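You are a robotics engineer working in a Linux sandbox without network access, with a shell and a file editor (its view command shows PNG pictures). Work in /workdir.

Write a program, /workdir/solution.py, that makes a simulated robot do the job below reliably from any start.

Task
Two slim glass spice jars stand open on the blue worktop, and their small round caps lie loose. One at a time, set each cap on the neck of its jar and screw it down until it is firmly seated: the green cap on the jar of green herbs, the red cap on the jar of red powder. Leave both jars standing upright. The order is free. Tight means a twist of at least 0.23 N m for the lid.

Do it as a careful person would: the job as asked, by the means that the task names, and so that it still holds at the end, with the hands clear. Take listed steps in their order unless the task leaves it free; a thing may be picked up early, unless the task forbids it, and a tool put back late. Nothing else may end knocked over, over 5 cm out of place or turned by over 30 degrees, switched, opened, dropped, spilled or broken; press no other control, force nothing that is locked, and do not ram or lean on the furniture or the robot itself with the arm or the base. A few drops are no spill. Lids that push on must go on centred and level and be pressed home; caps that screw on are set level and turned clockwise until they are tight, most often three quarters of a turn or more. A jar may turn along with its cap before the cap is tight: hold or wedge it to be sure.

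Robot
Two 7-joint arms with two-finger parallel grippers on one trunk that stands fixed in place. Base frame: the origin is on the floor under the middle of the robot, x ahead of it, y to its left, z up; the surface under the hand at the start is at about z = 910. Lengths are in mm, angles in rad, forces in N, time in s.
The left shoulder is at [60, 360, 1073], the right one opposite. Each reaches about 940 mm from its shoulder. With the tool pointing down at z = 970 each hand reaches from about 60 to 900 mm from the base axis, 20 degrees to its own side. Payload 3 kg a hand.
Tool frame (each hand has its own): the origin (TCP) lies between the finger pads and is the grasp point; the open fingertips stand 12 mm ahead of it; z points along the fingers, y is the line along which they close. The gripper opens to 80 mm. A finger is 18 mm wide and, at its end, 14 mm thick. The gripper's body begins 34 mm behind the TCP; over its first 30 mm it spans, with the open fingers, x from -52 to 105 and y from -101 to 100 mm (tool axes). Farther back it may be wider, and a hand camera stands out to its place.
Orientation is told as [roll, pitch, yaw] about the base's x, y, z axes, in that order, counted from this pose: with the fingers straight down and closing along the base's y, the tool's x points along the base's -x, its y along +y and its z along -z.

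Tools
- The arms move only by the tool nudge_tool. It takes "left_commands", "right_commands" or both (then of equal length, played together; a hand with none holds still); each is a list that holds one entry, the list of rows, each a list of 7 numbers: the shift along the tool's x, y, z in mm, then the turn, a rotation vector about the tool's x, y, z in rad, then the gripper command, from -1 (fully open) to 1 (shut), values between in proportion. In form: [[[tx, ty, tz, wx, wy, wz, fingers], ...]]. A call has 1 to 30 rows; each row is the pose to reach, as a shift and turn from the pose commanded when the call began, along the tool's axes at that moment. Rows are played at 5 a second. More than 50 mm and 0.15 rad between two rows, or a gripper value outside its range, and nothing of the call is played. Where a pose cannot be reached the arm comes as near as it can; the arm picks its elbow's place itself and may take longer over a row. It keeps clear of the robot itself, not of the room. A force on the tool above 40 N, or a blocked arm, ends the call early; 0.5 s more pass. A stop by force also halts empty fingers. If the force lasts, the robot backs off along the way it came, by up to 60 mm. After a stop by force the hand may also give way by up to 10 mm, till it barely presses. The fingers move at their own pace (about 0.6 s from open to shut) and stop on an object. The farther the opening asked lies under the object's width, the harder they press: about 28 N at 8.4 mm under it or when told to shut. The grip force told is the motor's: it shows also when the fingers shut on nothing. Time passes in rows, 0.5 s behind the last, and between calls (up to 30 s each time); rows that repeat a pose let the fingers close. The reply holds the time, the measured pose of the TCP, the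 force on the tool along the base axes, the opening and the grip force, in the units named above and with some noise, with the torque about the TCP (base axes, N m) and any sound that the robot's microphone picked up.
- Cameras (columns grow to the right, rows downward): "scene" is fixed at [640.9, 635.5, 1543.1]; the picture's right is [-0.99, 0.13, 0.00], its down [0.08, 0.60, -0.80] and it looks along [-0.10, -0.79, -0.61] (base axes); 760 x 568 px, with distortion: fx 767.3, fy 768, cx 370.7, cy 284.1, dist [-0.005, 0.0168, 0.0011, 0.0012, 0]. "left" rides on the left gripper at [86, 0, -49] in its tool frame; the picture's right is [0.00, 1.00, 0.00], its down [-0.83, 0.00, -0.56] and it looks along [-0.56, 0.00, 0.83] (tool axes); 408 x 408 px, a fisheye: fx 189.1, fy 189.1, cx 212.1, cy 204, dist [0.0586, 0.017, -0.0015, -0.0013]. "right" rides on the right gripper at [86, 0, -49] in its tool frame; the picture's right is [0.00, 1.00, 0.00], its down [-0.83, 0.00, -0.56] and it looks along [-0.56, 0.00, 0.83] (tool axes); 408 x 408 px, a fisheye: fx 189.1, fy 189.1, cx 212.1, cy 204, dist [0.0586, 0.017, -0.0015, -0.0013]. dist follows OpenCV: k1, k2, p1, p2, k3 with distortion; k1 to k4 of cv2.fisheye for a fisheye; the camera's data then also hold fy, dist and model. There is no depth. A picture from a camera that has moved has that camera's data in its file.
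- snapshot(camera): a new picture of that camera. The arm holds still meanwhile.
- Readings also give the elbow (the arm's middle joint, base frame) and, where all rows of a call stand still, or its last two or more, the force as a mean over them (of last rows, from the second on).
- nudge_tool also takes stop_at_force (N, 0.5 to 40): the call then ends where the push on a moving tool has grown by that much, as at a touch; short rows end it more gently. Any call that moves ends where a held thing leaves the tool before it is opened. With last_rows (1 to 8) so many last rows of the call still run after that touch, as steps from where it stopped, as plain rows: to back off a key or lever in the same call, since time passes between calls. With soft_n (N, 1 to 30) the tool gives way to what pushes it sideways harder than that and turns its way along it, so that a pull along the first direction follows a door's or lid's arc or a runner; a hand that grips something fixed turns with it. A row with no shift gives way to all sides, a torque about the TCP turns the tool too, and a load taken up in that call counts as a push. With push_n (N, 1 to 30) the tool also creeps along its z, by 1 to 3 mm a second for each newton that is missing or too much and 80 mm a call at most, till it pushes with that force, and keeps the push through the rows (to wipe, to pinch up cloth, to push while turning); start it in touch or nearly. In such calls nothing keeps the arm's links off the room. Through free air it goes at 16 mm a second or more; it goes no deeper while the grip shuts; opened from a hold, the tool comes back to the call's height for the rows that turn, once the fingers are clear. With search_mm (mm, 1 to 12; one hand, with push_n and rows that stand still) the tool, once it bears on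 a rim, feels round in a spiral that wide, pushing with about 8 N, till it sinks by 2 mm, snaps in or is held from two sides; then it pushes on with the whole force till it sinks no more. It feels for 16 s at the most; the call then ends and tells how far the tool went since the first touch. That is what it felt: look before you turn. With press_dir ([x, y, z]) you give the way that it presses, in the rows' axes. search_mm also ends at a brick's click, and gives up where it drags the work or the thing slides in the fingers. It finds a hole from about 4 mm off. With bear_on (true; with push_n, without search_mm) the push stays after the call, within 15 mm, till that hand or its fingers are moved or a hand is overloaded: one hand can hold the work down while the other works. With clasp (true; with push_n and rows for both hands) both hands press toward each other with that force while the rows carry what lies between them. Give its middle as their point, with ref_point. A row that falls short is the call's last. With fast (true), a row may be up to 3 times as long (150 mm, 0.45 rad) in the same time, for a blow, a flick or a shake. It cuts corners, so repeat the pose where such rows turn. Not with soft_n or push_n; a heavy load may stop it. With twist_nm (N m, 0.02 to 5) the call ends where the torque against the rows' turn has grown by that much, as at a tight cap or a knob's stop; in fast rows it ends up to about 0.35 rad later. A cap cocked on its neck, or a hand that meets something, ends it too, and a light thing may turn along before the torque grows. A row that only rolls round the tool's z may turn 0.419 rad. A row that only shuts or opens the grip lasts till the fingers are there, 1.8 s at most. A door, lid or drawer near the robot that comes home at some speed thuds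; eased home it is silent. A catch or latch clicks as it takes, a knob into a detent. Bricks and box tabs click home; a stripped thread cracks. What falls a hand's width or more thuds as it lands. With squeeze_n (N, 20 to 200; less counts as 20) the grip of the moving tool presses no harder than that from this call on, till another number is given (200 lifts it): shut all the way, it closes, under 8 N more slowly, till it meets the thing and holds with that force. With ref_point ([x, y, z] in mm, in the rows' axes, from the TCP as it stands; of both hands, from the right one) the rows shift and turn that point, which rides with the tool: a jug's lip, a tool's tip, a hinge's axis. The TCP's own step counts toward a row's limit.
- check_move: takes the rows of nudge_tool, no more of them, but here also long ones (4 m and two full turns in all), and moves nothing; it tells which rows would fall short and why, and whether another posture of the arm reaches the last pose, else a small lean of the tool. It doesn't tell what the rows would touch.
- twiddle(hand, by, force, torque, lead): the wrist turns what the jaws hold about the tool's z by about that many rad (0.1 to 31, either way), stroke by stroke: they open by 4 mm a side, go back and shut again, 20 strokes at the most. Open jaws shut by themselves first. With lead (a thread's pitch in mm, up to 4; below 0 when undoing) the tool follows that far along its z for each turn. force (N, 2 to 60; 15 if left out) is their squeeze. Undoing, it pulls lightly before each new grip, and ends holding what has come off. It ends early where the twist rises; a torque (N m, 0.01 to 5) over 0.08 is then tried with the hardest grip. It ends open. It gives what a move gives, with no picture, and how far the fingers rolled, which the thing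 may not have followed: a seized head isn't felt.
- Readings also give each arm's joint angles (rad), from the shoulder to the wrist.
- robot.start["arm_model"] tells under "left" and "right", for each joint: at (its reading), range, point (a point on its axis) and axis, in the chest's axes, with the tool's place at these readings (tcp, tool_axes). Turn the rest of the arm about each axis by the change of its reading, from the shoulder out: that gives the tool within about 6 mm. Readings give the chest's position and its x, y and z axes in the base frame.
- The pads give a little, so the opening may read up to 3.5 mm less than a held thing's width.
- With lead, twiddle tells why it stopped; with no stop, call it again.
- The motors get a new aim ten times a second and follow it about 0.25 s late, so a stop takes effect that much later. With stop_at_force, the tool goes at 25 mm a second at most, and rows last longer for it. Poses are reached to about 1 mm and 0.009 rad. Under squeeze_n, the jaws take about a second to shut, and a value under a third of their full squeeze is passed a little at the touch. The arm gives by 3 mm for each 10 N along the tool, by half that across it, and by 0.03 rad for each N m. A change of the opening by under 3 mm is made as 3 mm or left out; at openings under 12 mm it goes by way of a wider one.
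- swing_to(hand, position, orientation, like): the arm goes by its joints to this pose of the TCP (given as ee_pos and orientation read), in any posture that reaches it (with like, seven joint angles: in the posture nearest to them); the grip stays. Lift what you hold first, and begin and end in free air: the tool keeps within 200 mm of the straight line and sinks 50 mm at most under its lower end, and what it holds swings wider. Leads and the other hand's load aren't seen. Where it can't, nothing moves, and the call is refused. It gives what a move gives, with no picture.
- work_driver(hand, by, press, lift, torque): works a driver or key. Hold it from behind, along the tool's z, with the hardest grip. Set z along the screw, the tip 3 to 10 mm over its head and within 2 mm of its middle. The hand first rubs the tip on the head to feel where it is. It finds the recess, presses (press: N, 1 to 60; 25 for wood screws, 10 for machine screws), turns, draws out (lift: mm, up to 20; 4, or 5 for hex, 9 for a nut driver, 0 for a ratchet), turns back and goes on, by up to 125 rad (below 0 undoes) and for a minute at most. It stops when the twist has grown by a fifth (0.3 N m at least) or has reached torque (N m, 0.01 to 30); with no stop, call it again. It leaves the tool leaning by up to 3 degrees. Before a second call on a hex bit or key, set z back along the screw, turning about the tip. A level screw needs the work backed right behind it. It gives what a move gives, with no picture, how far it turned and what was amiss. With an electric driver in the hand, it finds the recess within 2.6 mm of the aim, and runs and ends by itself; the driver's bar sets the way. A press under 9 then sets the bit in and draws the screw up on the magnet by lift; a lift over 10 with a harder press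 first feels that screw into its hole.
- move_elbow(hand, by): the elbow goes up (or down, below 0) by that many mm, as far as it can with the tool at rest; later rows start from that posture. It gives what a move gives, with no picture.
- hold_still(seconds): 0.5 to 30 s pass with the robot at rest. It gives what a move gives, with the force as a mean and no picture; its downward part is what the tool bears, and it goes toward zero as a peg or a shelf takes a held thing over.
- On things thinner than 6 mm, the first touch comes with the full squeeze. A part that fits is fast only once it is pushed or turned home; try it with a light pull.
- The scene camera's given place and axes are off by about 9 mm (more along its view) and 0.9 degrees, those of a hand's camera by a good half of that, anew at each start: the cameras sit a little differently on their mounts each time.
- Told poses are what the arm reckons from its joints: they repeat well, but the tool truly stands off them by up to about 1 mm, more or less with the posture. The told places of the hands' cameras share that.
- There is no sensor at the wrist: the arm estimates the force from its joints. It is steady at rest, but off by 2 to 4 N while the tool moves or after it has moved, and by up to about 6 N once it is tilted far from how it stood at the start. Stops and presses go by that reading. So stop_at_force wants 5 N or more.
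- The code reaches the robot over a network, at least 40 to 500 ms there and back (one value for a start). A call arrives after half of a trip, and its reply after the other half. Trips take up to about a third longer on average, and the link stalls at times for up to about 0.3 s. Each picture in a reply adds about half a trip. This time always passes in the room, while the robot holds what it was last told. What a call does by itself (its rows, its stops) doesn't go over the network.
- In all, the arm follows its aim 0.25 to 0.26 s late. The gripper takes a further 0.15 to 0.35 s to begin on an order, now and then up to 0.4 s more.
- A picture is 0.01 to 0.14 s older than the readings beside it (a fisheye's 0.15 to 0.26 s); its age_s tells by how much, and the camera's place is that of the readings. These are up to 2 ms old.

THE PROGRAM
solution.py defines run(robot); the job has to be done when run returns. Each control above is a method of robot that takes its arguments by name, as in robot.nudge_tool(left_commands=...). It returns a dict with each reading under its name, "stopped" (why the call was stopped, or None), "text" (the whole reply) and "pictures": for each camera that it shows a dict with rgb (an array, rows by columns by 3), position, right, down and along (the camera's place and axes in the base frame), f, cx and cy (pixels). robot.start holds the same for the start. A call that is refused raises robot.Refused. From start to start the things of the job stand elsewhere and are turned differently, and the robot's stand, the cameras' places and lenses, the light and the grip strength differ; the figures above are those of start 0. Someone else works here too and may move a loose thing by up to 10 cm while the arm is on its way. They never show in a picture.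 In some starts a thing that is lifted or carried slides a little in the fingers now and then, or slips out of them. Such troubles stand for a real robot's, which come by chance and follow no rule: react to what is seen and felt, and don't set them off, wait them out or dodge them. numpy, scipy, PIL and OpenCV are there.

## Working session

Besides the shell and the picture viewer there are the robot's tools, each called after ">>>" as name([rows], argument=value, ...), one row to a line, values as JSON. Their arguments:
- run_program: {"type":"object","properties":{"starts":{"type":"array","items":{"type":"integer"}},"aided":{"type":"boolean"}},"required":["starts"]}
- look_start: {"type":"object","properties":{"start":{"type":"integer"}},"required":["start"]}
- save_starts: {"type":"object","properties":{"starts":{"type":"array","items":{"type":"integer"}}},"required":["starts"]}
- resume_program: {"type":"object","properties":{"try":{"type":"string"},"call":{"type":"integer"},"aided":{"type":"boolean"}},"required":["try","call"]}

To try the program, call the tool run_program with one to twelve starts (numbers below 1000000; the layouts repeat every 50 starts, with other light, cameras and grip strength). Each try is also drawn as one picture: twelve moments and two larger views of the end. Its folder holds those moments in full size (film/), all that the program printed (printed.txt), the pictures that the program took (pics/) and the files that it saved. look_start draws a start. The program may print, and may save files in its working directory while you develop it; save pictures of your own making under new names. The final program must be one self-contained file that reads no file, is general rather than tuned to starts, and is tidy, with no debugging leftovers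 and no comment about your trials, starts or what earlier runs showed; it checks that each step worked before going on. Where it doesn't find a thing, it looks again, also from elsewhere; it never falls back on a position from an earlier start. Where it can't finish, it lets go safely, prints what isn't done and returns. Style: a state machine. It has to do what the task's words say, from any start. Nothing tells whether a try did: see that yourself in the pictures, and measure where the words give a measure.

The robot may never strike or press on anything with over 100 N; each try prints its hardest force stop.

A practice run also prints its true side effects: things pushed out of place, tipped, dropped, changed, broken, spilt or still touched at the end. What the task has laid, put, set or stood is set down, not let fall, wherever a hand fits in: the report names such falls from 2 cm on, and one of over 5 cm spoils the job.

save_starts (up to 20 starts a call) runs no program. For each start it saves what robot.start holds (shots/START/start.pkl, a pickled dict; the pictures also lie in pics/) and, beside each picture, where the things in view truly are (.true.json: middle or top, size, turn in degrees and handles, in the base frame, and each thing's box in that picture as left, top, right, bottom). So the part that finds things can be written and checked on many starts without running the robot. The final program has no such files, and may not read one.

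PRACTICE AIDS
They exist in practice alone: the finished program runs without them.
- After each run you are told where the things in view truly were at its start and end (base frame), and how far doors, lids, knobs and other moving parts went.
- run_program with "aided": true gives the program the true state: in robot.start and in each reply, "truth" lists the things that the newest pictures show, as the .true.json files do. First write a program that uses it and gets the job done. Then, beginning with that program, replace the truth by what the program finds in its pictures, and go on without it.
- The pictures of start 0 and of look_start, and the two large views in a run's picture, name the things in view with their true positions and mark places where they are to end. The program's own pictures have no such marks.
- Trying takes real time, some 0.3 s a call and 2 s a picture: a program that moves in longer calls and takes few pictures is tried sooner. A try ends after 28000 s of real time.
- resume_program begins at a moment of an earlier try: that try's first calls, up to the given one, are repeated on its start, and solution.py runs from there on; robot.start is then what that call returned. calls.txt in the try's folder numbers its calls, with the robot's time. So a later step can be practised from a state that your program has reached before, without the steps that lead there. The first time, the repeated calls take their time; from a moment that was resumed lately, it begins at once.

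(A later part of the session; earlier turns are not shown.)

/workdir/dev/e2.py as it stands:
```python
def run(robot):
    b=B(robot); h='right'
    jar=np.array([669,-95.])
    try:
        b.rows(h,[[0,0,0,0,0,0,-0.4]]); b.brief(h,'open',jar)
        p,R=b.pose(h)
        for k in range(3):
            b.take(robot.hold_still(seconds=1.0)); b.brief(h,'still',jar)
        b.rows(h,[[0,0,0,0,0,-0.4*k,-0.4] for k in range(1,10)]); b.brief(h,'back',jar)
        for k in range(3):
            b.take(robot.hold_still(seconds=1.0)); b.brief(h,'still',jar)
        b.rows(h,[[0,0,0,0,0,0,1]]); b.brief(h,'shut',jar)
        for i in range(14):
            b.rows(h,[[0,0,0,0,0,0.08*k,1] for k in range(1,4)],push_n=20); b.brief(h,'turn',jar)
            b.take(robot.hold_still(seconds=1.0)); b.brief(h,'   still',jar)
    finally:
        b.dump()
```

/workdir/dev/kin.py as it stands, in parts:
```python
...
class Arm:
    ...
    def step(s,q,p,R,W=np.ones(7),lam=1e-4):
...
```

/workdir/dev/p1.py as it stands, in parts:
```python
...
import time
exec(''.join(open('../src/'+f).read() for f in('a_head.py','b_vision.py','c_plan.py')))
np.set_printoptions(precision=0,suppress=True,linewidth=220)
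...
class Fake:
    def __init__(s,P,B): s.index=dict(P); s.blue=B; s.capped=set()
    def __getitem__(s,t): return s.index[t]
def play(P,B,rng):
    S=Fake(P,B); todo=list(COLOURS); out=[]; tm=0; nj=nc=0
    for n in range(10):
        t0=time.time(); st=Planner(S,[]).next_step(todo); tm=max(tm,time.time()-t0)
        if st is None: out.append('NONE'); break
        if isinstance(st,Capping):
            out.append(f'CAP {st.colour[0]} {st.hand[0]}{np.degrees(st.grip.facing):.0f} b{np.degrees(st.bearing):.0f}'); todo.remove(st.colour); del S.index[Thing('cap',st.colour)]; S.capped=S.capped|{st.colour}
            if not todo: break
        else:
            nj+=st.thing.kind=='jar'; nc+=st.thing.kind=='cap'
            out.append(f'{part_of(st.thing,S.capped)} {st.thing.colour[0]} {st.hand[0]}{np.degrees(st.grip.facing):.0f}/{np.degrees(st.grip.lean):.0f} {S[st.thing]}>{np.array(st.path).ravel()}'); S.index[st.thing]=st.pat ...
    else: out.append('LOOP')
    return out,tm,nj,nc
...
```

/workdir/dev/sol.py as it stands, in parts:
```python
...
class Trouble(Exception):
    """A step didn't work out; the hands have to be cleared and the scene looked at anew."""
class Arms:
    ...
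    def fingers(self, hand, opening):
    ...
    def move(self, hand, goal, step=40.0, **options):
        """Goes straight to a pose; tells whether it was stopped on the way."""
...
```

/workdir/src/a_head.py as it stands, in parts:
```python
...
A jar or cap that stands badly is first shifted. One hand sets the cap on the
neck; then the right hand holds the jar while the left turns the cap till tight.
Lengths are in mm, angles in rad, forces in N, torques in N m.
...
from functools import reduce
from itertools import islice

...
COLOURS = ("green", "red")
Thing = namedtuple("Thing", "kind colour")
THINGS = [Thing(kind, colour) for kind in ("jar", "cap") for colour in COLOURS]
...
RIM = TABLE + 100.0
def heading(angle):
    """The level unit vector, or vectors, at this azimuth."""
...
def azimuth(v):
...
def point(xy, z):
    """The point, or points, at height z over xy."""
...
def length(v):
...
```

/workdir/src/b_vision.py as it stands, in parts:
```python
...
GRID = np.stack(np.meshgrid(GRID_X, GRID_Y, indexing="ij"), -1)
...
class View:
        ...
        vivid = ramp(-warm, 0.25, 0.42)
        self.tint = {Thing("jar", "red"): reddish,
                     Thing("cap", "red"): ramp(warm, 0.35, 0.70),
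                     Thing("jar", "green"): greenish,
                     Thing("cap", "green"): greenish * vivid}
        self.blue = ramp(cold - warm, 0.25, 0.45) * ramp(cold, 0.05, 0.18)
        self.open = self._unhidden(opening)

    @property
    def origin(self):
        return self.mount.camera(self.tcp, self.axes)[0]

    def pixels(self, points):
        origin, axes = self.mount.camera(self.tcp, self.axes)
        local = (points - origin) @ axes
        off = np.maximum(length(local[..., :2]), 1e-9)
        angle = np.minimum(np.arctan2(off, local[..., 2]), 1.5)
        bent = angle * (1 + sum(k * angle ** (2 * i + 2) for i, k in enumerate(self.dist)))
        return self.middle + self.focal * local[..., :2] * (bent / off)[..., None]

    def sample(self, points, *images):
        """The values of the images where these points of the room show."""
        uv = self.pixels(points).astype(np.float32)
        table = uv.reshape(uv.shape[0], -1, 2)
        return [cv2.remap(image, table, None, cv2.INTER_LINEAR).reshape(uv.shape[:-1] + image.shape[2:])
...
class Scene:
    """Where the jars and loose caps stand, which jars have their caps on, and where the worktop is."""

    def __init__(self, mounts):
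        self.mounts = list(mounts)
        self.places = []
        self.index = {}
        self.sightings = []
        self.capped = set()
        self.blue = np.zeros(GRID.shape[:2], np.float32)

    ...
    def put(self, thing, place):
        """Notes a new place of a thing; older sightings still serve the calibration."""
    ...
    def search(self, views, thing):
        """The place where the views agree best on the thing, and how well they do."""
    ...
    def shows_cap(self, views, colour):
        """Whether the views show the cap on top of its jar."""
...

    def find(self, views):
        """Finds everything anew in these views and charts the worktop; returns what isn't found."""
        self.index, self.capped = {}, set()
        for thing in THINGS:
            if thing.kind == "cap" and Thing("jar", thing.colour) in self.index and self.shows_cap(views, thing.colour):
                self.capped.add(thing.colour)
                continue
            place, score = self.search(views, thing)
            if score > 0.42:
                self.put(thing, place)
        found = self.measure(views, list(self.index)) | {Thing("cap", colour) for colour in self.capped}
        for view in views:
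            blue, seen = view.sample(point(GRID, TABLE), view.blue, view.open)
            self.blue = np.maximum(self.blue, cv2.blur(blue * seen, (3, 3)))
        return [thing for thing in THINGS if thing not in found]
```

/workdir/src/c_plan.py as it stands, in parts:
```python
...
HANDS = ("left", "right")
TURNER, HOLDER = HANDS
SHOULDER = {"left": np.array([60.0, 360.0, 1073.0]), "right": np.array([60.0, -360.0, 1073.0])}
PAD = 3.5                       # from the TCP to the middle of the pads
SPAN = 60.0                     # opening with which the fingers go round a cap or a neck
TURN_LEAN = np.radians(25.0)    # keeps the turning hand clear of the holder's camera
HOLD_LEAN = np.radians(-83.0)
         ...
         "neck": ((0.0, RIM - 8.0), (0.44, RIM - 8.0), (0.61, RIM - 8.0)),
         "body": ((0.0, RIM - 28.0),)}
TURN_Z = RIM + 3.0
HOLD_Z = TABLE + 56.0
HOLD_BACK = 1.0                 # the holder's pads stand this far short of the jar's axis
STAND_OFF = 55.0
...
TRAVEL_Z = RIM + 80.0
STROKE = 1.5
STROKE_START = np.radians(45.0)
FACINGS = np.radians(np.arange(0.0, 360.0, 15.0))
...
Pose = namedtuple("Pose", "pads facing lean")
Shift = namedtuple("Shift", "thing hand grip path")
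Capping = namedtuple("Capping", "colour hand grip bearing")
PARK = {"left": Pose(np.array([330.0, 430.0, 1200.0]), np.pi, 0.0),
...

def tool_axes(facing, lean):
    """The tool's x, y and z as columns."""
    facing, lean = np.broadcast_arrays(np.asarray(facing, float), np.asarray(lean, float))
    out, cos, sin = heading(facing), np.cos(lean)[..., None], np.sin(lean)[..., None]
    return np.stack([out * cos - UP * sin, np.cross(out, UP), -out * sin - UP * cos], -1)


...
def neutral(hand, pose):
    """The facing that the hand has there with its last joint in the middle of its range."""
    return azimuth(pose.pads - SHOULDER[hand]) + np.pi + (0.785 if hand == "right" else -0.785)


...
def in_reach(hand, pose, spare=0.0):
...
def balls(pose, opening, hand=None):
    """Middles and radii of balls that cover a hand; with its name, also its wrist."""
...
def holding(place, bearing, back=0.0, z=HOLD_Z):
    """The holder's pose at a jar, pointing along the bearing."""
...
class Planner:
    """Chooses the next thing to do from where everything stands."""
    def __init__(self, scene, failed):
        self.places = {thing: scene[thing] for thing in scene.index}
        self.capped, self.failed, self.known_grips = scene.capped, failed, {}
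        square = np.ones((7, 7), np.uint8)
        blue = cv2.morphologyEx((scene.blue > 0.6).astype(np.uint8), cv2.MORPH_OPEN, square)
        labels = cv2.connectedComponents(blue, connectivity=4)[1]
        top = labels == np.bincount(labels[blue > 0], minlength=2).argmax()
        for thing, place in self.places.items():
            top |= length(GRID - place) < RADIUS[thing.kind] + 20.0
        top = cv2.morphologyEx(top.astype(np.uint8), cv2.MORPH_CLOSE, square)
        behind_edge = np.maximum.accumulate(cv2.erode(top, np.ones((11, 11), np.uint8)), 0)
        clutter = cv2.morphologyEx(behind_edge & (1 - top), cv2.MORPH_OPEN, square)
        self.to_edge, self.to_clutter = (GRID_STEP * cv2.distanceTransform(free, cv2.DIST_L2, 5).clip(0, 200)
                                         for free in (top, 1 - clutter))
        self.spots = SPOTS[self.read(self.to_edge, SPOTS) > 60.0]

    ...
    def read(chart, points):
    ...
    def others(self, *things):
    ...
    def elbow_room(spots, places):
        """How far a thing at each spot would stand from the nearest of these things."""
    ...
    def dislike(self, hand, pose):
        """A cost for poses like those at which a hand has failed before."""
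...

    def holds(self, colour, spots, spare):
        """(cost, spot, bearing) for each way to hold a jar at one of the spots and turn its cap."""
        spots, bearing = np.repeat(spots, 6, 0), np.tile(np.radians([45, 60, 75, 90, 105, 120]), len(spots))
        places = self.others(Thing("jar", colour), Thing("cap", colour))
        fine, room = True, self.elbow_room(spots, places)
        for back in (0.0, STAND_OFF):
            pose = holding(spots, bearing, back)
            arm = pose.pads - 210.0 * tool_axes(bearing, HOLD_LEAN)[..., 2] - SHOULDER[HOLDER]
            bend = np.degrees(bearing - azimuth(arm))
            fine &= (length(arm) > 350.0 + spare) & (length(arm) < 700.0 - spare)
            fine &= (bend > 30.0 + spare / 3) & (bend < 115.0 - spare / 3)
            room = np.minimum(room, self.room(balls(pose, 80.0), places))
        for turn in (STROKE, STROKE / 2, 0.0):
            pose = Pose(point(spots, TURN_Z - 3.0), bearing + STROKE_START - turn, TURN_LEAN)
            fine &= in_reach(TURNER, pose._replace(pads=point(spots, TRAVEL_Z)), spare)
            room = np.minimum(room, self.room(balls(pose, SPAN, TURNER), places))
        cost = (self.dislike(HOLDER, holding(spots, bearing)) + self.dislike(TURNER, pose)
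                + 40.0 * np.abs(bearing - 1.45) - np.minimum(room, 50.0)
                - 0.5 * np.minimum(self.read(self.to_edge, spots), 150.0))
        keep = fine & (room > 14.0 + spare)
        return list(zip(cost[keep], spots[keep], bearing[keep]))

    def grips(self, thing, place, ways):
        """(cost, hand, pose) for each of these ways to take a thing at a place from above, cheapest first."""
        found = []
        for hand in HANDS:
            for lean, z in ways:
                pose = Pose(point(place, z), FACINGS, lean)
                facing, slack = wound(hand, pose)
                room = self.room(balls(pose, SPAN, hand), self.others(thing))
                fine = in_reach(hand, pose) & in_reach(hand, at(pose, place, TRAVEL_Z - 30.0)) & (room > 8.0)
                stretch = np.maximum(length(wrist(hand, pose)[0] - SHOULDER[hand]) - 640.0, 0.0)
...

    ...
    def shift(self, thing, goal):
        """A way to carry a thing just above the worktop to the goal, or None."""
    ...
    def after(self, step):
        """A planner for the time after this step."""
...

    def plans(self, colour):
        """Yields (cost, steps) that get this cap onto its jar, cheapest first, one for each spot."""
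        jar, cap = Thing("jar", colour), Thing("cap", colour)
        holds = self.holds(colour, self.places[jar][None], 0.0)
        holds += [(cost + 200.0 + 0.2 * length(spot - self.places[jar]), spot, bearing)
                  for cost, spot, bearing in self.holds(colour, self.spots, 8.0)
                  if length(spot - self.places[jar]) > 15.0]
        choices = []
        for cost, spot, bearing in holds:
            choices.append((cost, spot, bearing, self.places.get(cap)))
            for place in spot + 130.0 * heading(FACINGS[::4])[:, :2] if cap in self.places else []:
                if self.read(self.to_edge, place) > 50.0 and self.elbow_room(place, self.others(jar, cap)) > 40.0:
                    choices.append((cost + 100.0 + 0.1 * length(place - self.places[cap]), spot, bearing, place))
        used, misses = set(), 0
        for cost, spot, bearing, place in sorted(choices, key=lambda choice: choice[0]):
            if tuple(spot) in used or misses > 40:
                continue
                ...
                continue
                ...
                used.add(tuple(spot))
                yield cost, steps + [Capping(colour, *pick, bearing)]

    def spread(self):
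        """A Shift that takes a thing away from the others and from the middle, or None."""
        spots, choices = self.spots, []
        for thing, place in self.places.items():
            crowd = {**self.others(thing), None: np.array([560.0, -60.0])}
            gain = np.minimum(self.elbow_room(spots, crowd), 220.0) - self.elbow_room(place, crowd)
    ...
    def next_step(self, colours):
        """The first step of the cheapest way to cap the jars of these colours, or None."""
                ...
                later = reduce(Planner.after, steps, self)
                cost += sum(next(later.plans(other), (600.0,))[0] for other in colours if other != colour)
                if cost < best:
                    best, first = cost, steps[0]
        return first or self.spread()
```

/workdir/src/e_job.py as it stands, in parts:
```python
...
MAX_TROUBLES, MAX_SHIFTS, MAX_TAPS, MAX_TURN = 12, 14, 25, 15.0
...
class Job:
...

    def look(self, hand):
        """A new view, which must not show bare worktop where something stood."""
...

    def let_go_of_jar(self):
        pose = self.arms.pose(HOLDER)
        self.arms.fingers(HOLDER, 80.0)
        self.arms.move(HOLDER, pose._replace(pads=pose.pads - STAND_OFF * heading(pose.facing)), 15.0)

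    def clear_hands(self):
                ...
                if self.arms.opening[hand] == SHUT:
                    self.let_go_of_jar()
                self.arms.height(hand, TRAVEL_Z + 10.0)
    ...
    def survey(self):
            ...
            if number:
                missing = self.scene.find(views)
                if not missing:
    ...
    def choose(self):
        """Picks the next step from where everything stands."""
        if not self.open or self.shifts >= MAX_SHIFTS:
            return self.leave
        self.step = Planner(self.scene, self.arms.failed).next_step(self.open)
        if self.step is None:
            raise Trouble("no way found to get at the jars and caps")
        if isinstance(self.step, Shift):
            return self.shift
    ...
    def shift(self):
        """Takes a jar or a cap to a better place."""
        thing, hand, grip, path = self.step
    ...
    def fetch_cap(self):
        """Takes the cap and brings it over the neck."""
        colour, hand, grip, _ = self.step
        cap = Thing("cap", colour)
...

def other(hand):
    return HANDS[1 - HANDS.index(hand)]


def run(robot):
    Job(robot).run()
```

```bash
cd /workdir; cp -r src dev/src_v2; cat > dev/ed.py <<'E'
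def sub(f,a,b,n=1):
    f='/workdir/src/'+f; s=open(f).read(); assert s.count(a)==n,(f,a,s.count(a)); open(f,'w').write(s.replace(a,b))
E
cd dev; python - <<'E'
from ed import sub
sub('c_plan.py','''TURNER, HOLDER = HANDS
''','''INWARD = {"left": -1.0, "right": 1.0}   # the sense of the turn from straight ahead towards the other arm
''')
sub('c_plan.py','''STROKE = 1.5
''','''MAX_STRAY = 240.0               # how far from where it was found a jar may be put
STROKE = 1.5
''')
sub('c_plan.py','''Capping = namedtuple("Capping", "colour hand grip bearing")''','''Hold = namedtuple("Hold", "holder bearing")
Capping = namedtuple("Capping", "colour hand grip holder bearing")''')
sub('c_plan.py','''def tool_axes(''','''def other(hand):
    return HANDS[1 - HANDS.index(hand)]


def tool_axes(''')
sub('c_plan.py','''(0.785 if hand == "right" else -0.785)''','''0.785 * INWARD[hand]''')
sub('c_plan.py','''        self.capped, self.failed, self.known_grips = scene.capped, failed, {}
''','''        self.homes, self.capped, self.failed, self.known_grips = scene.homes, scene.capped, failed, {}
''')
s=open('../src/c_plan.py').read()
a=s.index('    def holds(self'); b=s.index('    def grips(self')
s=s[:a]+'''    def spots_for(self, thing):
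        """The places on the worktop to which a thing may be shifted."""
        near_home = length(self.spots - self.homes[thing]) < MAX_STRAY
        return self.spots[near_home & (length(self.spots - self.places[thing]) > 15.0)]

    def holds(self, colour, holder, spots, spare):
        """(cost, spot, bearing) for each way in which this hand holds a jar at a spot and the other turns its cap."""
        angle = np.tile(HOLD_ANGLES, len(spots))
        spots, bearing = np.repeat(spots, len(HOLD_ANGLES), 0), (INWARD[holder] * angle) % (2 * np.pi)
        places, turner = self.others(Thing("jar", colour), Thing("cap", colour)), other(holder)
        fine, room = True, self.elbow_room(spots, places)
        for back in (0.0, STAND_OFF):
            pose = holding(spots, bearing, back)
            arm = pose.pads - 210.0 * tool_axes(bearing, HOLD_LEAN)[..., 2] - SHOULDER[holder]
            bend = np.degrees(angle - INWARD[holder] * azimuth(arm))
            fine &= (length(arm) > 350.0 + spare) & (length(arm) < 700.0 - spare)
            fine &= (bend > 30.0 + spare / 3) & (bend < 115.0 - spare / 3)
            room = np.minimum(room, self.room(balls(pose, 80.0), places))
        for turn in (STROKE, STROKE / 2, 0.0):
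            pose = Pose(point(spots, TURN_Z - 3.0), bearing + STROKE_START - turn, TURN_LEAN)
            fine &= in_reach(turner, pose._replace(pads=point(spots, TRAVEL_Z)), spare)
            room = np.minimum(room, self.room(balls(pose, SPAN, turner), places))
        cost = (self.dislike(holder, holding(spots, bearing)) + self.dislike(turner, pose)
                + 40.0 * np.abs(angle - 1.45) - np.minimum(room, 50.0)
                - 0.5 * np.minimum(self.read(self.to_edge, spots), 150.0))
        keep = fine & (room > 14.0 + spare)
        return list(zip(cost[keep], spots[keep], bearing[keep]))

'''+s[b:]
open('../src/c_plan.py','w').write(s)
sub('c_plan.py','''Hold = namedtuple("Hold", "holder bearing")
''','')
sub('c_plan.py','''HOLD_BACK = 1.0 ''','''HOLD_ANGLES = np.radians([45.0, 60.0, 75.0, 90.0, 105.0, 120.0])    # inward from straight ahead
HOLD_BACK = 1.0 ''')
sub('c_plan.py','''        holds = self.holds(colour, self.places[jar][None], 0.0)
        holds += [(cost + 200.0 + 0.2 * length(spot - self.places[jar]), spot, bearing)
                  for cost, spot, bearing in self.holds(colour, self.spots, 8.0)
                  if length(spot - self.places[jar]) > 15.0]
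        choices = []
        for cost, spot, bearing in holds:
            choices.append((cost, spot, bearing, self.places.get(cap)))
''','''        holds = [(cost + (160.0 + 0.5 * length(spot - self.places[jar]) if spare else 0.0), spot, (holder, bearing))
                 for holder in HANDS for spots, spare in ((self.places[jar][None], 0.0), (self.spots_for(jar), 8.0))
                 for cost, spot, bearing in self.holds(colour, holder, spots, spare)]
        choices = []
        for cost, spot, hold in holds:
            choices.append((cost, spot, hold, self.places.get(cap)))
''')
sub('c_plan.py','''self.places[cap]), spot, bearing, place))''','''self.places[cap]), spot, hold, place))''')
sub('c_plan.py','''for cost, spot, bearing, place in sorted(''','''for cost, spot, hold, place in sorted(''')
sub('c_plan.py','''[Capping(colour, *pick, bearing)]''','''[Capping(colour, *pick, *hold)]''')
sub('c_plan.py','''        spots, choices = self.spots, []
        for thing, place in self.places.items():
            crowd = {''','''        choices = []
        for thing, place in self.places.items():
            spots, crowd = self.spots_for(thing), {''')
sub('b_vision.py','''        self.capped = set()
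        self.blue''','''        self.homes = {}
        self.capped = set()
        self.blue''')
sub('b_vision.py','''        for view in views:
            blue, seen = view.sample(point(GRID''','''        self.homes = {**{thing: self[thing] for thing in self.index if thing in found}, **self.homes}
        for view in views:
            blue, seen = view.sample(point(GRID''')
sub('b_vision.py','''"""Where the jars and loose caps stand, which jars have their caps on, and where the worktop is."""''','''"""Where the jars and loose caps stand and first stood, which jars have their caps on, and where the worktop is."""''')
s=open('../src/e_job.py').read()
s=s.replace('''def other(hand):
    return HANDS[1 - HANDS.index(hand)]


''','')
s=s.replace('TURNER','self.turner').replace('HOLDER','self.holder')
s=s.replace('''    def look(self''','''    @property
    def holder(self):
        return self.step.holder

    @property
    def turner(self):
        return other(self.step.holder)

    def look(self''')
s=s.replace('colour, hand, grip, _ = self.step','colour, hand, grip = self.step[:3]')
s=s.replace('''    def let_go_of_jar(self):
        pose = self.arms.pose(self.holder)
        self.arms.fingers(self.holder, 80.0)
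        self.arms.move(self.holder, pose''','''    def let_go_of_jar(self, hand):
        pose = self.arms.pose(hand)
        self.arms.fingers(hand, 80.0)
        self.arms.move(hand, pose''')
s=s.replace('''                    self.let_go_of_jar()''','''                    self.let_go_of_jar(hand)''').replace('self.let_go_of_jar()','self.let_go_of_jar(self.holder)')
open('../src/e_job.py','w').write(s)
sub('a_head.py','''neck; then the right hand holds the jar while the left turns the cap till tight.''','''neck; then one hand holds the jar while the other turns the cap till tight.''')
s=open('p1.py').read()
s=s.replace("s.capped=set()","s.capped=set(); s.homes=dict(P)").replace("{np.array(st.path).ravel()}')","{np.array(st.path).ravel()} ={length(st.path[-1]-P[st.thing]):.0f}')")
open('p1.py','w').write(s)
E
sh mk.sh; time python p1.py
```

```text
1161 solution.py
0 1.8 neck r r225/25 [765 32]>[590 70] =179 | CAP r l30 b90 | neck g l120/25 [798 105]>[710 70] =95 | CAP g l135 b90
1 0.3 CAP g l45 b285 | CAP r r180 b105
2 0.9 neck g r165/0 [ 703 -282]>[ 680 -230] =57 | CAP g r180 b285 | cap r r270/11 [ 620 -306]>[ 590 -440] =137 | NONE
3 0.3 CAP g l90 b270 | CAP r r240 b90
4 2.8 neck r r180/25 [769 -58]>[ 680 -230] =194 | CAP r r180 b285 | neck g l60/0 [711 227]>[710 160] =67 | CAP g l45 b75
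5 3.2 neck g l75/0 [728 166]>[590 100] =153 | CAP g l60 b270 | neck r l105/25 [766 71]>[710 70] =56 | CAP r l225 b90
6 0.6 neck g r180/0 [ 498 -143]>[ 590 -170 680 -80] =193 | CAP r r225 b270 | CAP g r195 b270
7 1.1 neck r r165/0 [ 728 -175]>[ 560 -200] =170 | CAP g l45 b270 | CAP r l60 b90
8 0.5 CAP g l30 b75 | neck r r150/0 [ 699 -411]>[ 680 -230] =182 | CAP r r330 b285
9 1.6 neck g l180/25 [754 -1]>[770 70 620 160] =209 | CAP g l60 b255 | CAP r l15 b90
10 2.5 neck r r225/0 [ 760 -237]>[ 620 -290] =150 | CAP r r210 b285 | neck g r165/25 [ 761 -133]>[ 680 -110] =84 | CAP g r225 b270
11 2.0 CAP r r195 b270 | neck g l135/35 [798 11]>[680 10] =118 | CAP g l45 b270
12 0.5 neck r r150/0 [ 639 -345]>[ 620 -290] =58 | CAP r r270 b285 | neck g r195/35 [ 895 -245]>[ 680 -140] =239 | CAP g r225 b270
13 1.8 neck g r180/0 [ 623 -105]>[740 -80 650 40] =147 | CAP g l30 b270 | neck r r165/0 [ 686 -216]>[ 650 -140] =84 | CAP r r210 b105
14 0.4 neck g r165/0 [ 751 -265]>[ 680 -200] =96 | CAP g r180 b285 | body g r165/0 [ 681 -198]>[ 770 -140] =126 | cap r r165/0 [ 570 -229]>[ 590 -290] =64 | NONE
15 1.5 neck r r150/0 [ 660 -346]>[ 680 -230] =118 | cap r l105/25 [ 516 -230]>[ 650 -170 615 -118] =150 | CAP r r180 b285 | CAP g r195 b270
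16 3.4 neck r l15/0 [ 519 -159]>[ 590 -140] =73 | CAP r l135 b90 | CAP g l30 b270
17 2.1 neck r r210/25 [764 11]>[650 -80] =146 | CAP r l75 b90 | neck g l45/0 [748 134]>[650 100] =104 | CAP g l60 b255
18 1.1 neck g r165/0 [ 725 -141]>[680 10] =158 | CAP g l45 b270 | neck r r165/0 [ 662 -326]>[ 620 -290] =55 | CAP r r165 b285
19 1.1 CAP g l30 b270 | neck r r165/0 [ 723 -264]>[ 620 -290] =106 | CAP r r180 b285
20 0.3 CAP g l45 b255 | CAP r l30 b105
21 1.8 neck r r210/0 [ 696 -225]>[ 590 -110] =156 | CAP g r240 b270 | CAP r l90 b90
22 1.2 CAP g l30 b270 | neck r r165/0 [ 584 -318]>[ 530 -230] =103 | CAP r r225 b90
23 1.2 CAP g l30 b270 | neck r r165/0 [ 777 -262]>[680 -80] =206 | CAP r r255 b270
24 0.3 CAP g l30 b270 | CAP r l90 b270
25 2.3 neck g r180/0 [ 740 -133]>[ 680 -140] =60 | CAP g r195 b270 | CAP r l45 b90
26 1.2 CAP g l60 b270 | neck r r165/0 [ 602 -223]>[ 590 -170] =54 | CAP r r180 b90
27 2.0 CAP g l15 b270 | neck r r165/0 [ 602 -328]>[ 590 -170] =158 | CAP r l30 b270
28 2.4 neck r r165/0 [ 765 -177]>[ 620 -290] =184 | CAP r r210 b285 | neck g l105/25 [726 -36]>[680 -50] =48 | CAP g l45 b270
29 2.1 neck g r180/0 [720 -97]>[680 10] =114 | CAP g l15 b270 | neck r r165/0 [ 663 -291]>[ 620 -290] =43 | CAP r r165 b285
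30 1.3 CAP g l30 b270 | neck r r210/25 [ 788 -115]>[680 -20] =144 | CAP r r255 b90
31 2.8 neck r r240/35 [809 -84]>[ 650 -260] =237 | CAP r r180 b285 | neck g l150/25 [777  3]>[680 10] =97 | CAP g l30 b270
32 3.7 neck g r180/25 [761 -48]>[650 70] =162 | CAP g l30 b270 | neck r r165/0 [ 726 -286]>[ 650 -140] =165 | CAP r r195 b105
33 0.2 CAP r r195 b285 | CAP g r195 b285
34 1.3 neck r r165/0 [ 721 -238]>[ 680 -230] =42 | CAP r r315 b285 | CAP g l30 b90
35 1.3 CAP r r180 b270 | neck g r180/0 [720 -72]>[680 -80] =41 | CAP g r195 b270
36 0.2 CAP g l45 b255 | CAP r r240 b75
37 2.0 neck g l45/0 [728 194]>[590 100] =167 | CAP g l45 b270 | neck r l120/25 [772 43]>[710 70] =68 | CAP r l240 b90
38 2.2 neck g l45/0 [728 69]>[650 70] =78 | CAP g l45 b270 | neck r r180/0 [ 696 -135]>[ 650 -140] =46 | CAP r r195 b105
39 0.9 neck r r180/0 [ 575 -148]>[ 530 -140] =46 | CAP g r210 b270 | CAP r l30 b90
49 3
real	1m25.126s
user	1m22.685s
sys	0m0.292s
```

```bash
cd /workdir/dev; python - <<'E'
from ed import sub
sub('c_plan.py','''MAX_STRAY = 240.0               # how far from where it was found a jar may be put
''','''AT_HOME = 42.0                  # a jar this near to where it was found needn't be put back
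''')
sub('c_plan.py','''"body": ((0.0, RIM - 28.0),)}''','''"body": ((0.0, RIM - 27.0), (0.2, RIM - 25.5), (0.44, RIM - 24.5))}''')
sub('c_plan.py','''    def spots_for(self, thing):
        """The places on the worktop to which a thing may be shifted."""
        near_home = length(self.spots - self.homes[thing]) < MAX_STRAY
        return self.spots[near_home & (length(self.spots - self.places[thing]) > 15.0)]

''','''    def around_home(self, jar, radius):
        """Places on the worktop at this distance from where a jar was found, the nearest to the jar first."""
        ring = self.homes[jar] + radius * heading(FACINGS[::2] if radius else FACINGS[:1])[:, :2]
        ring = ring[self.read(self.to_edge, ring) >= min(self.read(self.to_edge, self.homes[jar]) - 10.0, 50.0)]
        return ring[np.argsort(length(ring - self.places[jar]))]

''')
sub('c_plan.py','''        holds = [(cost + (160.0 + 0.5 * length(spot - self.places[jar]) if spare else 0.0), spot, (holder, bearing))
                 for holder in HANDS for spots, spare in ((self.places[jar][None], 0.0), (self.spots_for(jar), 8.0))
                 for cost, spot, bearing in self.holds(colour, holder, spots, spare)]
''','''        spots = np.vstack([self.spots, self.around_home(jar, 35.0)])
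        spots = spots[length(spots - self.places[jar]) > 15.0]
        holds = [(cost + self.effort(jar, spot), spot, (holder, bearing))
                 for holder in HANDS for where, spare in ((self.places[jar][None], 0.0), (spots, 8.0))
                 for cost, spot, bearing in self.holds(colour, holder, where, spare)]
''')
sub('c_plan.py','''    def plans(self''','''    def effort(self, jar, spot):
        """The cost of taking a jar to a spot, and later back home."""
        there, back = length(spot - self.places[jar]), length(spot - self.homes[jar])
        return (there > 0.0) * (140.0 + 0.4 * there) + (back > AT_HOME) * (100.0 + 0.4 * back)

    def plans(self''')
sub('c_plan.py','''        choices = []
        for thing, place in self.places.items():
            spots, crowd = self.spots_for(thing), {''','''        spots, choices = self.spots, []
        for thing, place in self.places.items():
            crowd = {''')
sub('c_plan.py','''(600.0,))[0] for other in colours if other != colour)''','''(900.0,))[0] for rest in colours if rest != colour)''')
sub('c_plan.py','''later.plans(other)''','''later.plans(rest)''')
sub('c_plan.py','''        return first or self.spread()
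''','''        return first or self.spread()

    def stray(self, jar):
        return length(self.places[jar] - self.homes[jar])

    def returns(self, jar):
        """Yields Shifts that take a jar back to where it was found, or nearer to it; the nearest first."""
        for radius in (0.0, 20.0, 35.0, 60.0, 100.0, 150.0):
            if self.stray(jar) > max(AT_HOME, radius + 15.0):
                yield from filter(None, (self.shift(jar, goal) for goal in self.around_home(jar, radius)))

    def way_back(self):
        """The first Shift of the best way to put both jars back, or None."""
        best, first = np.inf, None
        for jar, second in permutations(Thing("jar", colour) for colour in COLOURS):
            for step in islice(self.returns(jar), 20):
                end = self.after(step)
                end = reduce(Planner.after, islice(end.returns(second), 1), end)
                strays = np.array([end.stray(jar), end.stray(second)])
                cost = np.sum(strays + 100.0 * (strays > AT_HOME))
                if cost < best:
                    best, first = cost, step
                if strays.max() < AT_HOME:
                    break
        return first
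''')
sub('a_head.py','from itertools import islice','from itertools import islice, permutations')
sub('e_job.py','''        if not self.open or self.shifts >= MAX_SHIFTS:
            return self.leave
        self.step = Planner(self.scene, self.arms.failed).next_step(self.open)
        if self.step is None:
            raise Trouble("no way found to get at the jars and caps")
''','''        planner = Planner(self.scene, self.arms.failed)
        self.step = planner.next_step(self.open) if self.open else planner.way_back()
        if self.step is None and self.open:
            raise Trouble("no way found to get at the jars and caps")
        if self.step is None or self.shifts >= MAX_SHIFTS:
            return self.leave
''')
sub('e_job.py','''"""Takes a jar or a cap to a better place."""''','''"""Takes a jar or a cap to a better place, or a jar back."""''')
sub('e_job.py','''self.scene.find(views)''','''self.scene.find(views, set(COLOURS) - set(self.open))''')
sub('b_vision.py','''    def find(self, views):
        """Finds everything anew in these views and charts the worktop; returns what isn't found."""
        self.index, self.capped = {}, set()
        for thing in THINGS:
            if thing.kind == "cap" and Thing("jar", thing.colour) in self.index and self.shows_cap(views, thing.colour):
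                self.capped.add(thing.colour)
                continue
            place, score = self.search(views, thing)
            if score > 0.42:
                self.put(thing, place)
''','''    def find(self, views, tight):
        """Finds everything anew, but for the tight caps, and charts the worktop; returns what isn't found."""
        self.index, self.capped = {}, set(tight)
        for thing in THINGS:
            if thing.kind == "cap" and Thing("jar", thing.colour) in self.index and self.shows_cap(views, thing.colour):
                self.capped.add(thing.colour)
            if thing.kind == "jar" or thing.colour not in self.capped:
                place, score = self.search(views, thing)
                if score > 0.42:
                    self.put(thing, place)
''')
s=open('p1.py').read()
s=s.replace("st=Planner(S,[]).next_step(todo);","pl=Planner(S,[]); st=pl.next_step(todo) if todo else pl.way_back();").replace("            if not todo: break\n","").replace("if st is None: out.append('NONE'); break","if st is None: out.append('NONE' if todo else 'END %d %d'%tuple(length(S[t]-P[t]) for t in THINGS[:2])); break").replace("range(10)","range(14)")
s=s.replace(" {S[st.thing]}>{np.array(st.path).ravel()}"," >{np.array(st.path).ravel()}")
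open('p1.py','w').write(s)
E
sh mk.sh; time python p1.py
```

```text
1194 solution.py
0 3.6 neck r r225/25 >[590 70] =179 | CAP r l30 b90 | neck g l120/25 >[710 70] =95 | CAP g l135 b90 | body g l135/11 >[798 105] =0 | body r l105/11 >[710 10 765 32] =0 | END 0 2
1 0.4 CAP g l45 b285 | CAP r r180 b105 | END 0 0
2 2.9 neck g r165/0 >[ 680 -230] =57 | CAP g r180 b285 | neck r r210/25 >[620 10 680 -20] =431 | CAP r r195 b270 | body r r150/11 >[ 740  10 855 -414] =0 | body g r165/0 >[ 703 -282] =0 | END 2 3
3 0.5 CAP g l90 b270 | CAP r r240 b90 | END 0 0
4 3.9 neck r r180/25 >[ 650 -200] =185 | CAP r r180 b270 | neck g l60/0 >[694 197] =35 | CAP g l45 b75 | body r r165/11 >[769 -58] =0 | END 33 2
5 4.0 neck g l75/0 >[590 100] =153 | CAP g l60 b270 | neck r l105/25 >[710 70] =56 | CAP r l225 b90 | body g l120/0 >[728 166] =0 | body r l225/11 >[766 71] =0 | END 1 0
6 1.1 neck g r180/0 >[ 590 -170 650 -140] =152 | CAP r r180 b270 | CAP g r195 b270 | body g r180/0 >[ 498 -143] =0 | END 0 0
7 1.9 neck r r165/0 >[ 560 -200] =170 | CAP g l45 b270 | CAP r l60 b90 | body r r165/0 >[ 728 -175] =0 | END 0 0
8 1.2 CAP g l30 b75 | neck r r150/0 >[ 680 -230] =182 | CAP r r330 b285 | body r r165/0 >[ 699 -411] =0 | END 0 2
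9 2.5 neck g l180/25 >[770 70 620 160] =209 | CAP g l60 b255 | CAP r l15 b90 | body g l165/11 >[770 70 754 -1] =0 | END 0 0
10 4.0 neck r r225/0 >[ 620 -290] =150 | CAP r r210 b285 | neck g r165/25 >[ 680 -110] =84 | CAP g r225 b270 | body g r180/0 >[ 761 -133] =0 | body r r210/0 >[ 760 -237] =0 | END 1 0
11 3.1 CAP r r195 b270 | neck g l135/35 >[680 10] =118 | CAP g l45 b270 | body g l105/25 >[798 11] =0 | END 1 0
12 3.9 neck r r150/0 >[ 620 -290] =58 | CAP r r270 b285 | neck g r195/35 >[ 680 -140] =239 | CAP g r225 b270 | body g r195/25 >[ 895 -245] =0 | body r r165/0 >[ 639 -345] =0 | END 2 0
13 2.7 neck r r165/0 >[ 710 -110 650  70] =288 | CAP r r225 b270 | neck g r180/0 >[ 640 -135] =35 | CAP g r240 b105 | body r r330/0 >[ 740 -80 686 -216] =0 | END 38 1
14 2.1 neck g r165/0 >[ 680 -230] =79 | CAP g r180 b285 | neck r r135/0 >[ 770 -200 650 -50] =470 | CAP r r210 b255 | body g r165/0 >[ 751 -265] =0 | body r r180/0 >[ 696 -518] =0 | END 1 3
15 2.4 neck r r150/0 >[ 680 -230] =118 | cap r l105/25 >[ 650 -170 615 -118] =149 | CAP r r180 b285 | CAP g r195 b270 | body r r165/0 >[ 660 -346] =0 | END 0 2
16 0.6 neck r l15/0 >[ 549 -176] =35 | CAP r r330 b75 | CAP g l30 b240 | END 0 34
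17 2.9 neck r r210/25 >[650 -80] =146 | CAP r l75 b90 | neck g l45/0 >[650 100] =104 | CAP g l60 b255 | body g l45/0 >[748 134] =0 | body r l135/11 >[764 11] =0 | END 1 1
18 2.0 neck g r165/0 >[ 695 -124] =35 | CAP g r195 b270 | neck r r165/0 >[ 620 -200 590 -140] =199 | CAP r r210 b90 | body r r225/0 >[ 662 -326] =0 | END 34 1
19 2.1 CAP g l30 b270 | neck r r165/0 >[ 620 -290] =106 | CAP r r180 b285 | body r r165/0 >[ 723 -264] =0 | END 0 2
20 0.5 CAP g l45 b255 | CAP r l30 b105 | END 0 0
21 2.4 neck r r210/0 >[ 590 -110] =156 | CAP g r255 b270 | CAP r l15 b90 | body r r195/0 >[ 696 -225] =0 | END 0 3
22 1.8 CAP g l30 b270 | neck r r165/0 >[ 530 -230] =103 | CAP r r225 b90 | body r r165/0 >[ 584 -318] =0 | END 0 0
23 1.6 CAP g l30 b270 | neck r r165/0 >[680 -80] =206 | CAP r r255 b270 | body r r225/0 >[ 777 -262] =0 | END 0 2
24 0.4 CAP g l30 b270 | CAP r l90 b270 | END 0 0
25 4.7 neck g r180/0 >[ 680 -140] =60 | CAP g r195 b270 | CAP r l45 b90 | body g r180/0 >[ 740 -133] =0 | END 1 0
26 2.0 neck g l30/0 >[652 72] =35 | CAP g l30 b270 | CAP r r225 b285 | END 33 0
27 3.0 CAP g l15 b270 | neck r r165/0 >[ 590 -170] =158 | CAP r l30 b270 | body r r330/0 >[ 602 -328] =0 | END 0 2
28 3.1 neck r r165/0 >[ 620 -260] =167 | CAP r r210 b285 | neck g l105/25 >[691 -36] =35 | CAP g l45 b270 | body r r165/0 >[ 765 -177] =0 | END 36 2
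29 3.1 neck g r180/0 >[702 -67] =35 | CAP g r195 b270 | neck r r165/0 >[ 590 -260] =79 | CAP r r165 b285 | body r r165/0 >[ 663 -291] =0 | END 36 3
30 1.8 CAP g l30 b270 | neck r r210/25 >[680 -20] =144 | CAP r r255 b90 | body r r135/11 >[ 788 -115] =0 | END 0 0
31 4.1 neck r r240/35 >[ 650 -260] =237 | CAP r r180 b285 | neck g l150/25 >[680 10] =97 | CAP g l30 b270 | body g l135/11 >[777  3] =0 | body r r225/11 >[809 -84] =0 | END 2 0
32 4.5 neck g r180/25 >[650 70] =162 | CAP g l30 b270 | neck r r165/0 >[ 650 -140] =165 | CAP r r195 b105 | body g r195/11 >[761 -48] =0 | body r r180/0 >[ 726 -286] =0 | END 0 4
33 0.4 CAP r r195 b285 | CAP g r195 b285 | END 0 0
34 0.9 neck r r165/0 >[ 680 -230] =42 | CAP r r315 b285 | CAP g l30 b90 | END 0 40
35 1.6 CAP r r180 b270 | neck g r180/0 >[685 -72] =35 | CAP g r195 b270 | END 35 0
36 0.3 CAP g l45 b255 | CAP r r240 b75 | END 0 0
37 3.0 neck r l150/25 >[ 680 -200] =260 | CAP r r195 b285 | neck g l45/0 >[698 176] =35 | CAP g l120 b75 | body r r165/25 >[772 43] =0 | END 36 2
38 3.4 neck g l45/0 >[650 70] =78 | CAP g l45 b270 | neck r r180/0 >[ 650 -140] =46 | CAP r r195 b105 | body g l45/0 >[728 69] =0 | body r r180/0 >[ 696 -135] =0 | END 0 2
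39 1.6 neck r r180/0 >[ 545 -166] =35 | CAP g r210 b270 | CAP r l30 b285 | END 0 37
89 1
real	2m32.407s
user	2m25.705s
sys	0m6.011s
```

>>> run_program(starts=[1,11,12,16,8,9], aided=true)

```text
start 1: the program ran to its end; ended at 289 s after 143 calls; force stops 0; side effects: none; picture: runs/027_start1/film.png
truly, at the start (base frame, mm): spice jar middle [561.0, 24.0, 960.0], turned 161.0 degrees; spice jar middle [669.0, -95.0, 960.0], turned 107.0 degrees; lid middle [468.0, 20.0, 919.0], turned -90.0 degrees; lid middle [468.0, -180.0, 919.0], turned -90.0 degrees; cooker oven dial middle [448.0, 342.0, 857.0], turned to 0.0 degrees (shut 0.0, open 260.0); cooker-side drawer middle [606.0, 80.0, 771.0], slid to 0.0 (shut 0.0, open 380.0); cooker front right knob middle [448.0, 473.0, 857.0], turned to 180.0 degrees (shut 180.0, open 0.0)
truly, at the end (base frame, mm): spice jar middle [560.0, 26.0, 960.0], turned 158.0 degrees; spice jar middle [669.0, -96.0, 960.0], turned 103.0 degrees; cooker front right knob middle [448.0, 473.0, 857.0], turned to 180.0 degrees (shut 180.0, open 0.0); batter bowl middle [377.0, -711.0, 978.0], turned -66.0 degrees; cooker oven dial middle [448.0, 342.0, 857.0], turned to 0.0 degrees (shut 0.0, open 260.0)
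truly, parts that move: cooker oven dial turns from 0 (shut) to 260 (open) degrees: 0 at the start, 0 to 0 on the way, 0 at the end; cooker-side drawer slides from 0 (shut) to 380 (open) mm: 0 at the start, 0 to 0 on the way, 0 at the end; cooker front right knob turns from 180 (shut) to 0 (open) degrees: 180 at the start, 180 to 180 on the way, 180 at the end; corner drawer slides from 0 (shut) to 380 (open) mm: 0 at the start, 0 to 0 on the way, 0 at the end; cooker back right knob turns from 180 (shut) to 0 (open) degrees: 180 at the start, 180 to 180 on the way, 180 at the end
total 4.78 0.03
total 4.79 0.02
Both caps are on tight.

start 11: the program ran to its end; ended at 410 s after 226 calls; force stops 0; side effects: none; picture: runs/027_start11/film.png
truly, at the start (base frame, mm): spice jar middle [798.0, 11.0, 960.0], turned -121.0 degrees; spice jar middle [617.0, -240.0, 960.0], turned -135.0 degrees; lid middle [520.0, 157.0, 919.0], turned -90.0 degrees; lid middle [520.0, -43.0, 919.0], turned -90.0 degrees; red canister lid middle [950.0, -363.0, 1065.0], turned -90.0 degrees; red canister middle [950.0, -363.0, 990.0], turned -90.0 degrees; cooker oven dial middle [448.0, 342.0, 857.0], turned to 0.0 degrees (shut 0.0, open 260.0)
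truly, at the end (base frame, mm): spice jar middle [799.0, 12.0, 960.0], turned -125.0 degrees; spice jar middle [615.0, -241.0, 960.0], turned -137.0 degrees; cooker front right knob middle [448.0, 473.0, 857.0], turned to 180.0 degrees (shut 180.0, open 0.0); batter bowl middle [377.0, -710.0, 978.0], turned -66.0 degrees; cooker oven dial middle [448.0, 342.0, 857.0], turned to 0.0 degrees (shut 0.0, open 260.0); lid middle [615.0, -241.0, 1004.0], turned -2.0 degrees
truly, parts that move: cooker oven dial turns from 0 (shut) to 260 (open) degrees: 0 at the start, 0 to 0 on the way, 0 at the end; cooker front right knob turns from 180 (shut) to 0 (open) degrees: 180 at the start, 180 to 180 on the way, 180 at the end; cooker back right knob turns from 180 (shut) to 0 (open) degrees: 180 at the start, 180 to 180 on the way, 180 at the end
total 4.75 0.02
total 4.78 0.03
Both caps are on tight.

start 12: the program ran to its end; ended at 501 s after 303 calls; force stops 0; side effects: none; picture: runs/027_start12/film.png
truly, at the start (base frame, mm): spice jar middle [895.0, -245.0, 960.0], turned 135.0 degrees; spice jar middle [639.0, -345.0, 960.0], turned 22.0 degrees; lid middle [661.0, -30.0, 919.0], turned -90.0 degrees; cooker oven dial middle [548.0, 292.0, 857.0], turned to 0.0 degrees (shut 0.0, open 260.0); lid middle [661.0, -230.0, 919.0], turned -90.0 degrees; cooker-side drawer middle [705.0, 30.0, 771.0], slid to 0.0 (shut 0.0, open 380.0)
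truly, at the end (base frame, mm): spice jar middle [895.0, -243.0, 960.0], turned 133.0 degrees; spice jar middle [637.0, -345.0, 960.0], turned 19.0 degrees; lid middle [637.0, -345.0, 1004.0], turned -3.0 degrees; cooker front right knob middle [548.0, 423.0, 857.0], turned to 180.0 degrees (shut 180.0, open 0.0); cooker back right knob middle [548.0, 554.0, 857.0], turned to 180.0 degrees (shut 180.0, open 0.0); batter bowl middle [477.0, -761.0, 978.0], turned -66.0 degrees; cooker oven dial middle [548.0, 292.0, 857.0], turned to 0.0 degrees (shut 0.0, open 260.0)
truly, parts that move: cooker oven dial turns from 0 (shut) to 260 (open) degrees: 0 at the start, 0 to 0 on the way, 0 at the end; cooker-side drawer slides from 0 (shut) to 380 (open) mm: 0 at the start, 0 to 0 on the way, 0 at the end; cooker front right knob turns from 180 (shut) to 0 (open) degrees: 180 at the start, 180 to 180 on the way, 180 at the end; cooker back right knob turns from 180 (shut) to 0 (open) degrees: 180 at the start, 180 to 180 on the way, 180 at the end; corner drawer slides from 0 (shut) to 380 (open) mm: 0 at the start, 0 to 0 on the way, 0 at the end
total 4.77 0.03
shift: the green jar has slid in the fingers
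total 4.84 0.05
Both caps are on tight.

start 16: the program ran to its end; ended at 505 s after 238 calls; force stops 0; side effects: none; picture: runs/027_start16/film.png
truly, at the start (base frame, mm): spice jar middle [423.0, -77.0, 960.0], turned -42.0 degrees; spice jar middle [519.0, -159.0, 960.0], turned -23.0 degrees; lid middle [520.0, 115.0, 919.0], turned -90.0 degrees; lid middle [520.0, -85.0, 919.0], turned -90.0 degrees; cooker-side drawer middle [605.0, 80.0, 771.0], slid to 0.0 (shut 0.0, open 380.0); cooker oven dial middle [448.0, 342.0, 857.0], turned to 0.0 degrees (shut 0.0, open 260.0)
truly, at the end (base frame, mm): spice jar middle [424.0, -77.0, 960.0], turned -42.0 degrees; spice jar middle [550.0, -176.0, 960.0], turned -34.0 degrees; cooker front right knob middle [448.0, 473.0, 857.0], turned to 180.0 degrees (shut 180.0, open 0.0); batter bowl middle [377.0, -710.0, 978.0], turned -66.0 degrees; cooker oven dial middle [448.0, 342.0, 857.0], turned to 0.0 degrees (shut 0.0, open 260.0); lid middle [550.0, -176.0, 1004.0], turned -11.0 degrees; cooker back right knob middle [448.0, 604.0, 857.0], turned to 180.0 degrees (shut 180.0, open 0.0); lid middle [424.0, -77.0, 1007.0], turned -90.0 degrees
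truly, parts that move: cooker-side drawer slides from 0 (shut) to 380 (open) mm: 0 at the start, 0 to 0 on the way, 0 at the end; cooker oven dial turns from 0 (shut) to 260 (open) degrees: 0 at the start, 0 to 0 on the way, 0 at the end; cooker front right knob turns from 180 (shut) to 0 (open) degrees: 180 at the start, 180 to 180 on the way, 180 at the end; corner drawer slides from 0 (shut) to 380 (open) mm: 0 at the start, 0 to 0 on the way, 0 at the end; cooker back right knob turns from 180 (shut) to 0 (open) degrees: 180 at the start, 180 to 180 on the way, 180 at the end
total 5.02 0.03
hold_jar: the cap doesn't show on the green jar
Not found: the green cap
Not screwed on: green

start 8: the program ran to its end; ended at 494 s after 240 calls; force stops 0; side effects: none; picture: runs/027_start8/film.png
truly, at the start (base frame, mm): spice jar middle [481.0, -261.0, 960.0], turned -123.0 degrees; spice jar middle [699.0, -411.0, 960.0], turned 153.0 degrees; batter bowl middle [427.0, -710.0, 978.0], turned -66.0 degrees; lid middle [570.0, -59.0, 919.0], turned -90.0 degrees; lid middle [570.0, -259.0, 919.0], turned -90.0 degrees; baking sheet middle [101.0, -699.0, 915.0], turned -90.0 degrees; microwave power dial middle [682.0, -850.0, 1113.0], turned to 60.0 degrees (shut -60.0, open 60.0)
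truly, at the end (base frame, mm): spice jar middle [480.0, -261.0, 960.0], turned -124.0 degrees; spice jar middle [699.0, -411.0, 960.0], turned 150.0 degrees; lid middle [480.0, -261.0, 1004.0], turned 0.0 degrees; batter bowl middle [427.0, -710.0, 978.0], turned -66.0 degrees; cooker front right knob middle [498.0, 473.0, 857.0], turned to 180.0 degrees (shut 180.0, open 0.0); cooker oven dial middle [498.0, 342.0, 857.0], turned to 0.0 degrees (shut 0.0, open 260.0); lid middle [699.0, -411.0, 1004.0], turned -5.0 degrees; cooker back right knob middle [498.0, 604.0, 857.0], turned to 180.0 degrees (shut 180.0, open 0.0)
truly, parts that move: microwave power dial turns from -60 (shut) to 60 (open) degrees: 60 at the start, 60 to 60 on the way, 60 at the end; cooker-side drawer slides from 0 (shut) to 380 (open) mm: 0 at the start, 0 to 0 on the way, 0 at the end; cooker oven dial turns from 0 (shut) to 260 (open) degrees: 0 at the start, 0 to 0 on the way, 0 at the end; cooker front right knob turns from 180 (shut) to 0 (open) degrees: 180 at the start, 180 to 180 on the way, 180 at the end; corner drawer slides from 0 (shut) to 380 (open) mm: 0 at the start, 0 to 0 on the way, 0 at the end; cooker back right knob turns from 180 (shut) to 0 (open) degrees: 180 at the start, 180 to 180 on the way, 180 at the end; microwave timer dial turns from 0 (shut) to 270 (open) degrees: 0 at the start, 0 to 0 on the way, 0 at the end
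total 4.76 0.16
total 4.86 0.02
shift: the red jar doesn't hang straight in the fingers
Both caps are on tight.

start 9: the program ran to its end; ended at 470 s after 268 calls; force stops 0; side effects: none; picture: runs/027_start9/film.png
truly, at the start (base frame, mm): spice jar middle [754.0, -1.0, 960.0], turned -175.0 degrees; spice jar middle [687.0, -29.0, 960.0], turned -95.0 degrees; lid middle [520.0, -67.0, 919.0], turned -90.0 degrees; lid middle [520.0, 133.0, 919.0], turned -90.0 degrees; corner drawer middle [605.0, -285.0, 770.0], slid to 0.0 (shut 0.0, open 380.0); cooker oven dial middle [448.0, 342.0, 857.0], turned to 0.0 degrees (shut 0.0, open 260.0)
truly, at the end (base frame, mm): spice jar middle [742.0, 17.0, 960.0], turned 180.0 degrees; spice jar middle [687.0, -29.0, 960.0], turned -105.0 degrees; cooker front right knob middle [448.0, 473.0, 857.0], turned to 180.0 degrees (shut 180.0, open 0.0); batter bowl middle [377.0, -711.0, 978.0], turned -66.0 degrees; cooker oven dial middle [448.0, 342.0, 857.0], turned to 0.0 degrees (shut 0.0, open 260.0)
truly, parts that move: corner drawer slides from 0 (shut) to 380 (open) mm: 0 at the start, 0 to 0 on the way, 0 at the end; cooker oven dial turns from 0 (shut) to 260 (open) degrees: 0 at the start, 0 to 0 on the way, 0 at the end; cooker-side drawer slides from 0 (shut) to 380 (open) mm: 0 at the start, 0 to 0 on the way, 0 at the end; cooker front right knob turns from 180 (shut) to 0 (open) degrees: 180 at the start, 180 to 180 on the way, 180 at the end; cooker back right knob turns from 180 (shut) to 0 (open) degrees: 180 at the start, 180 to 180 on the way, 180 at the end
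total 4.84 0.07
total 4.9 0.26
shift: the green jar has slid in the fingers
shift: the green jar has slid in the fingers
Both caps are on tight.
```

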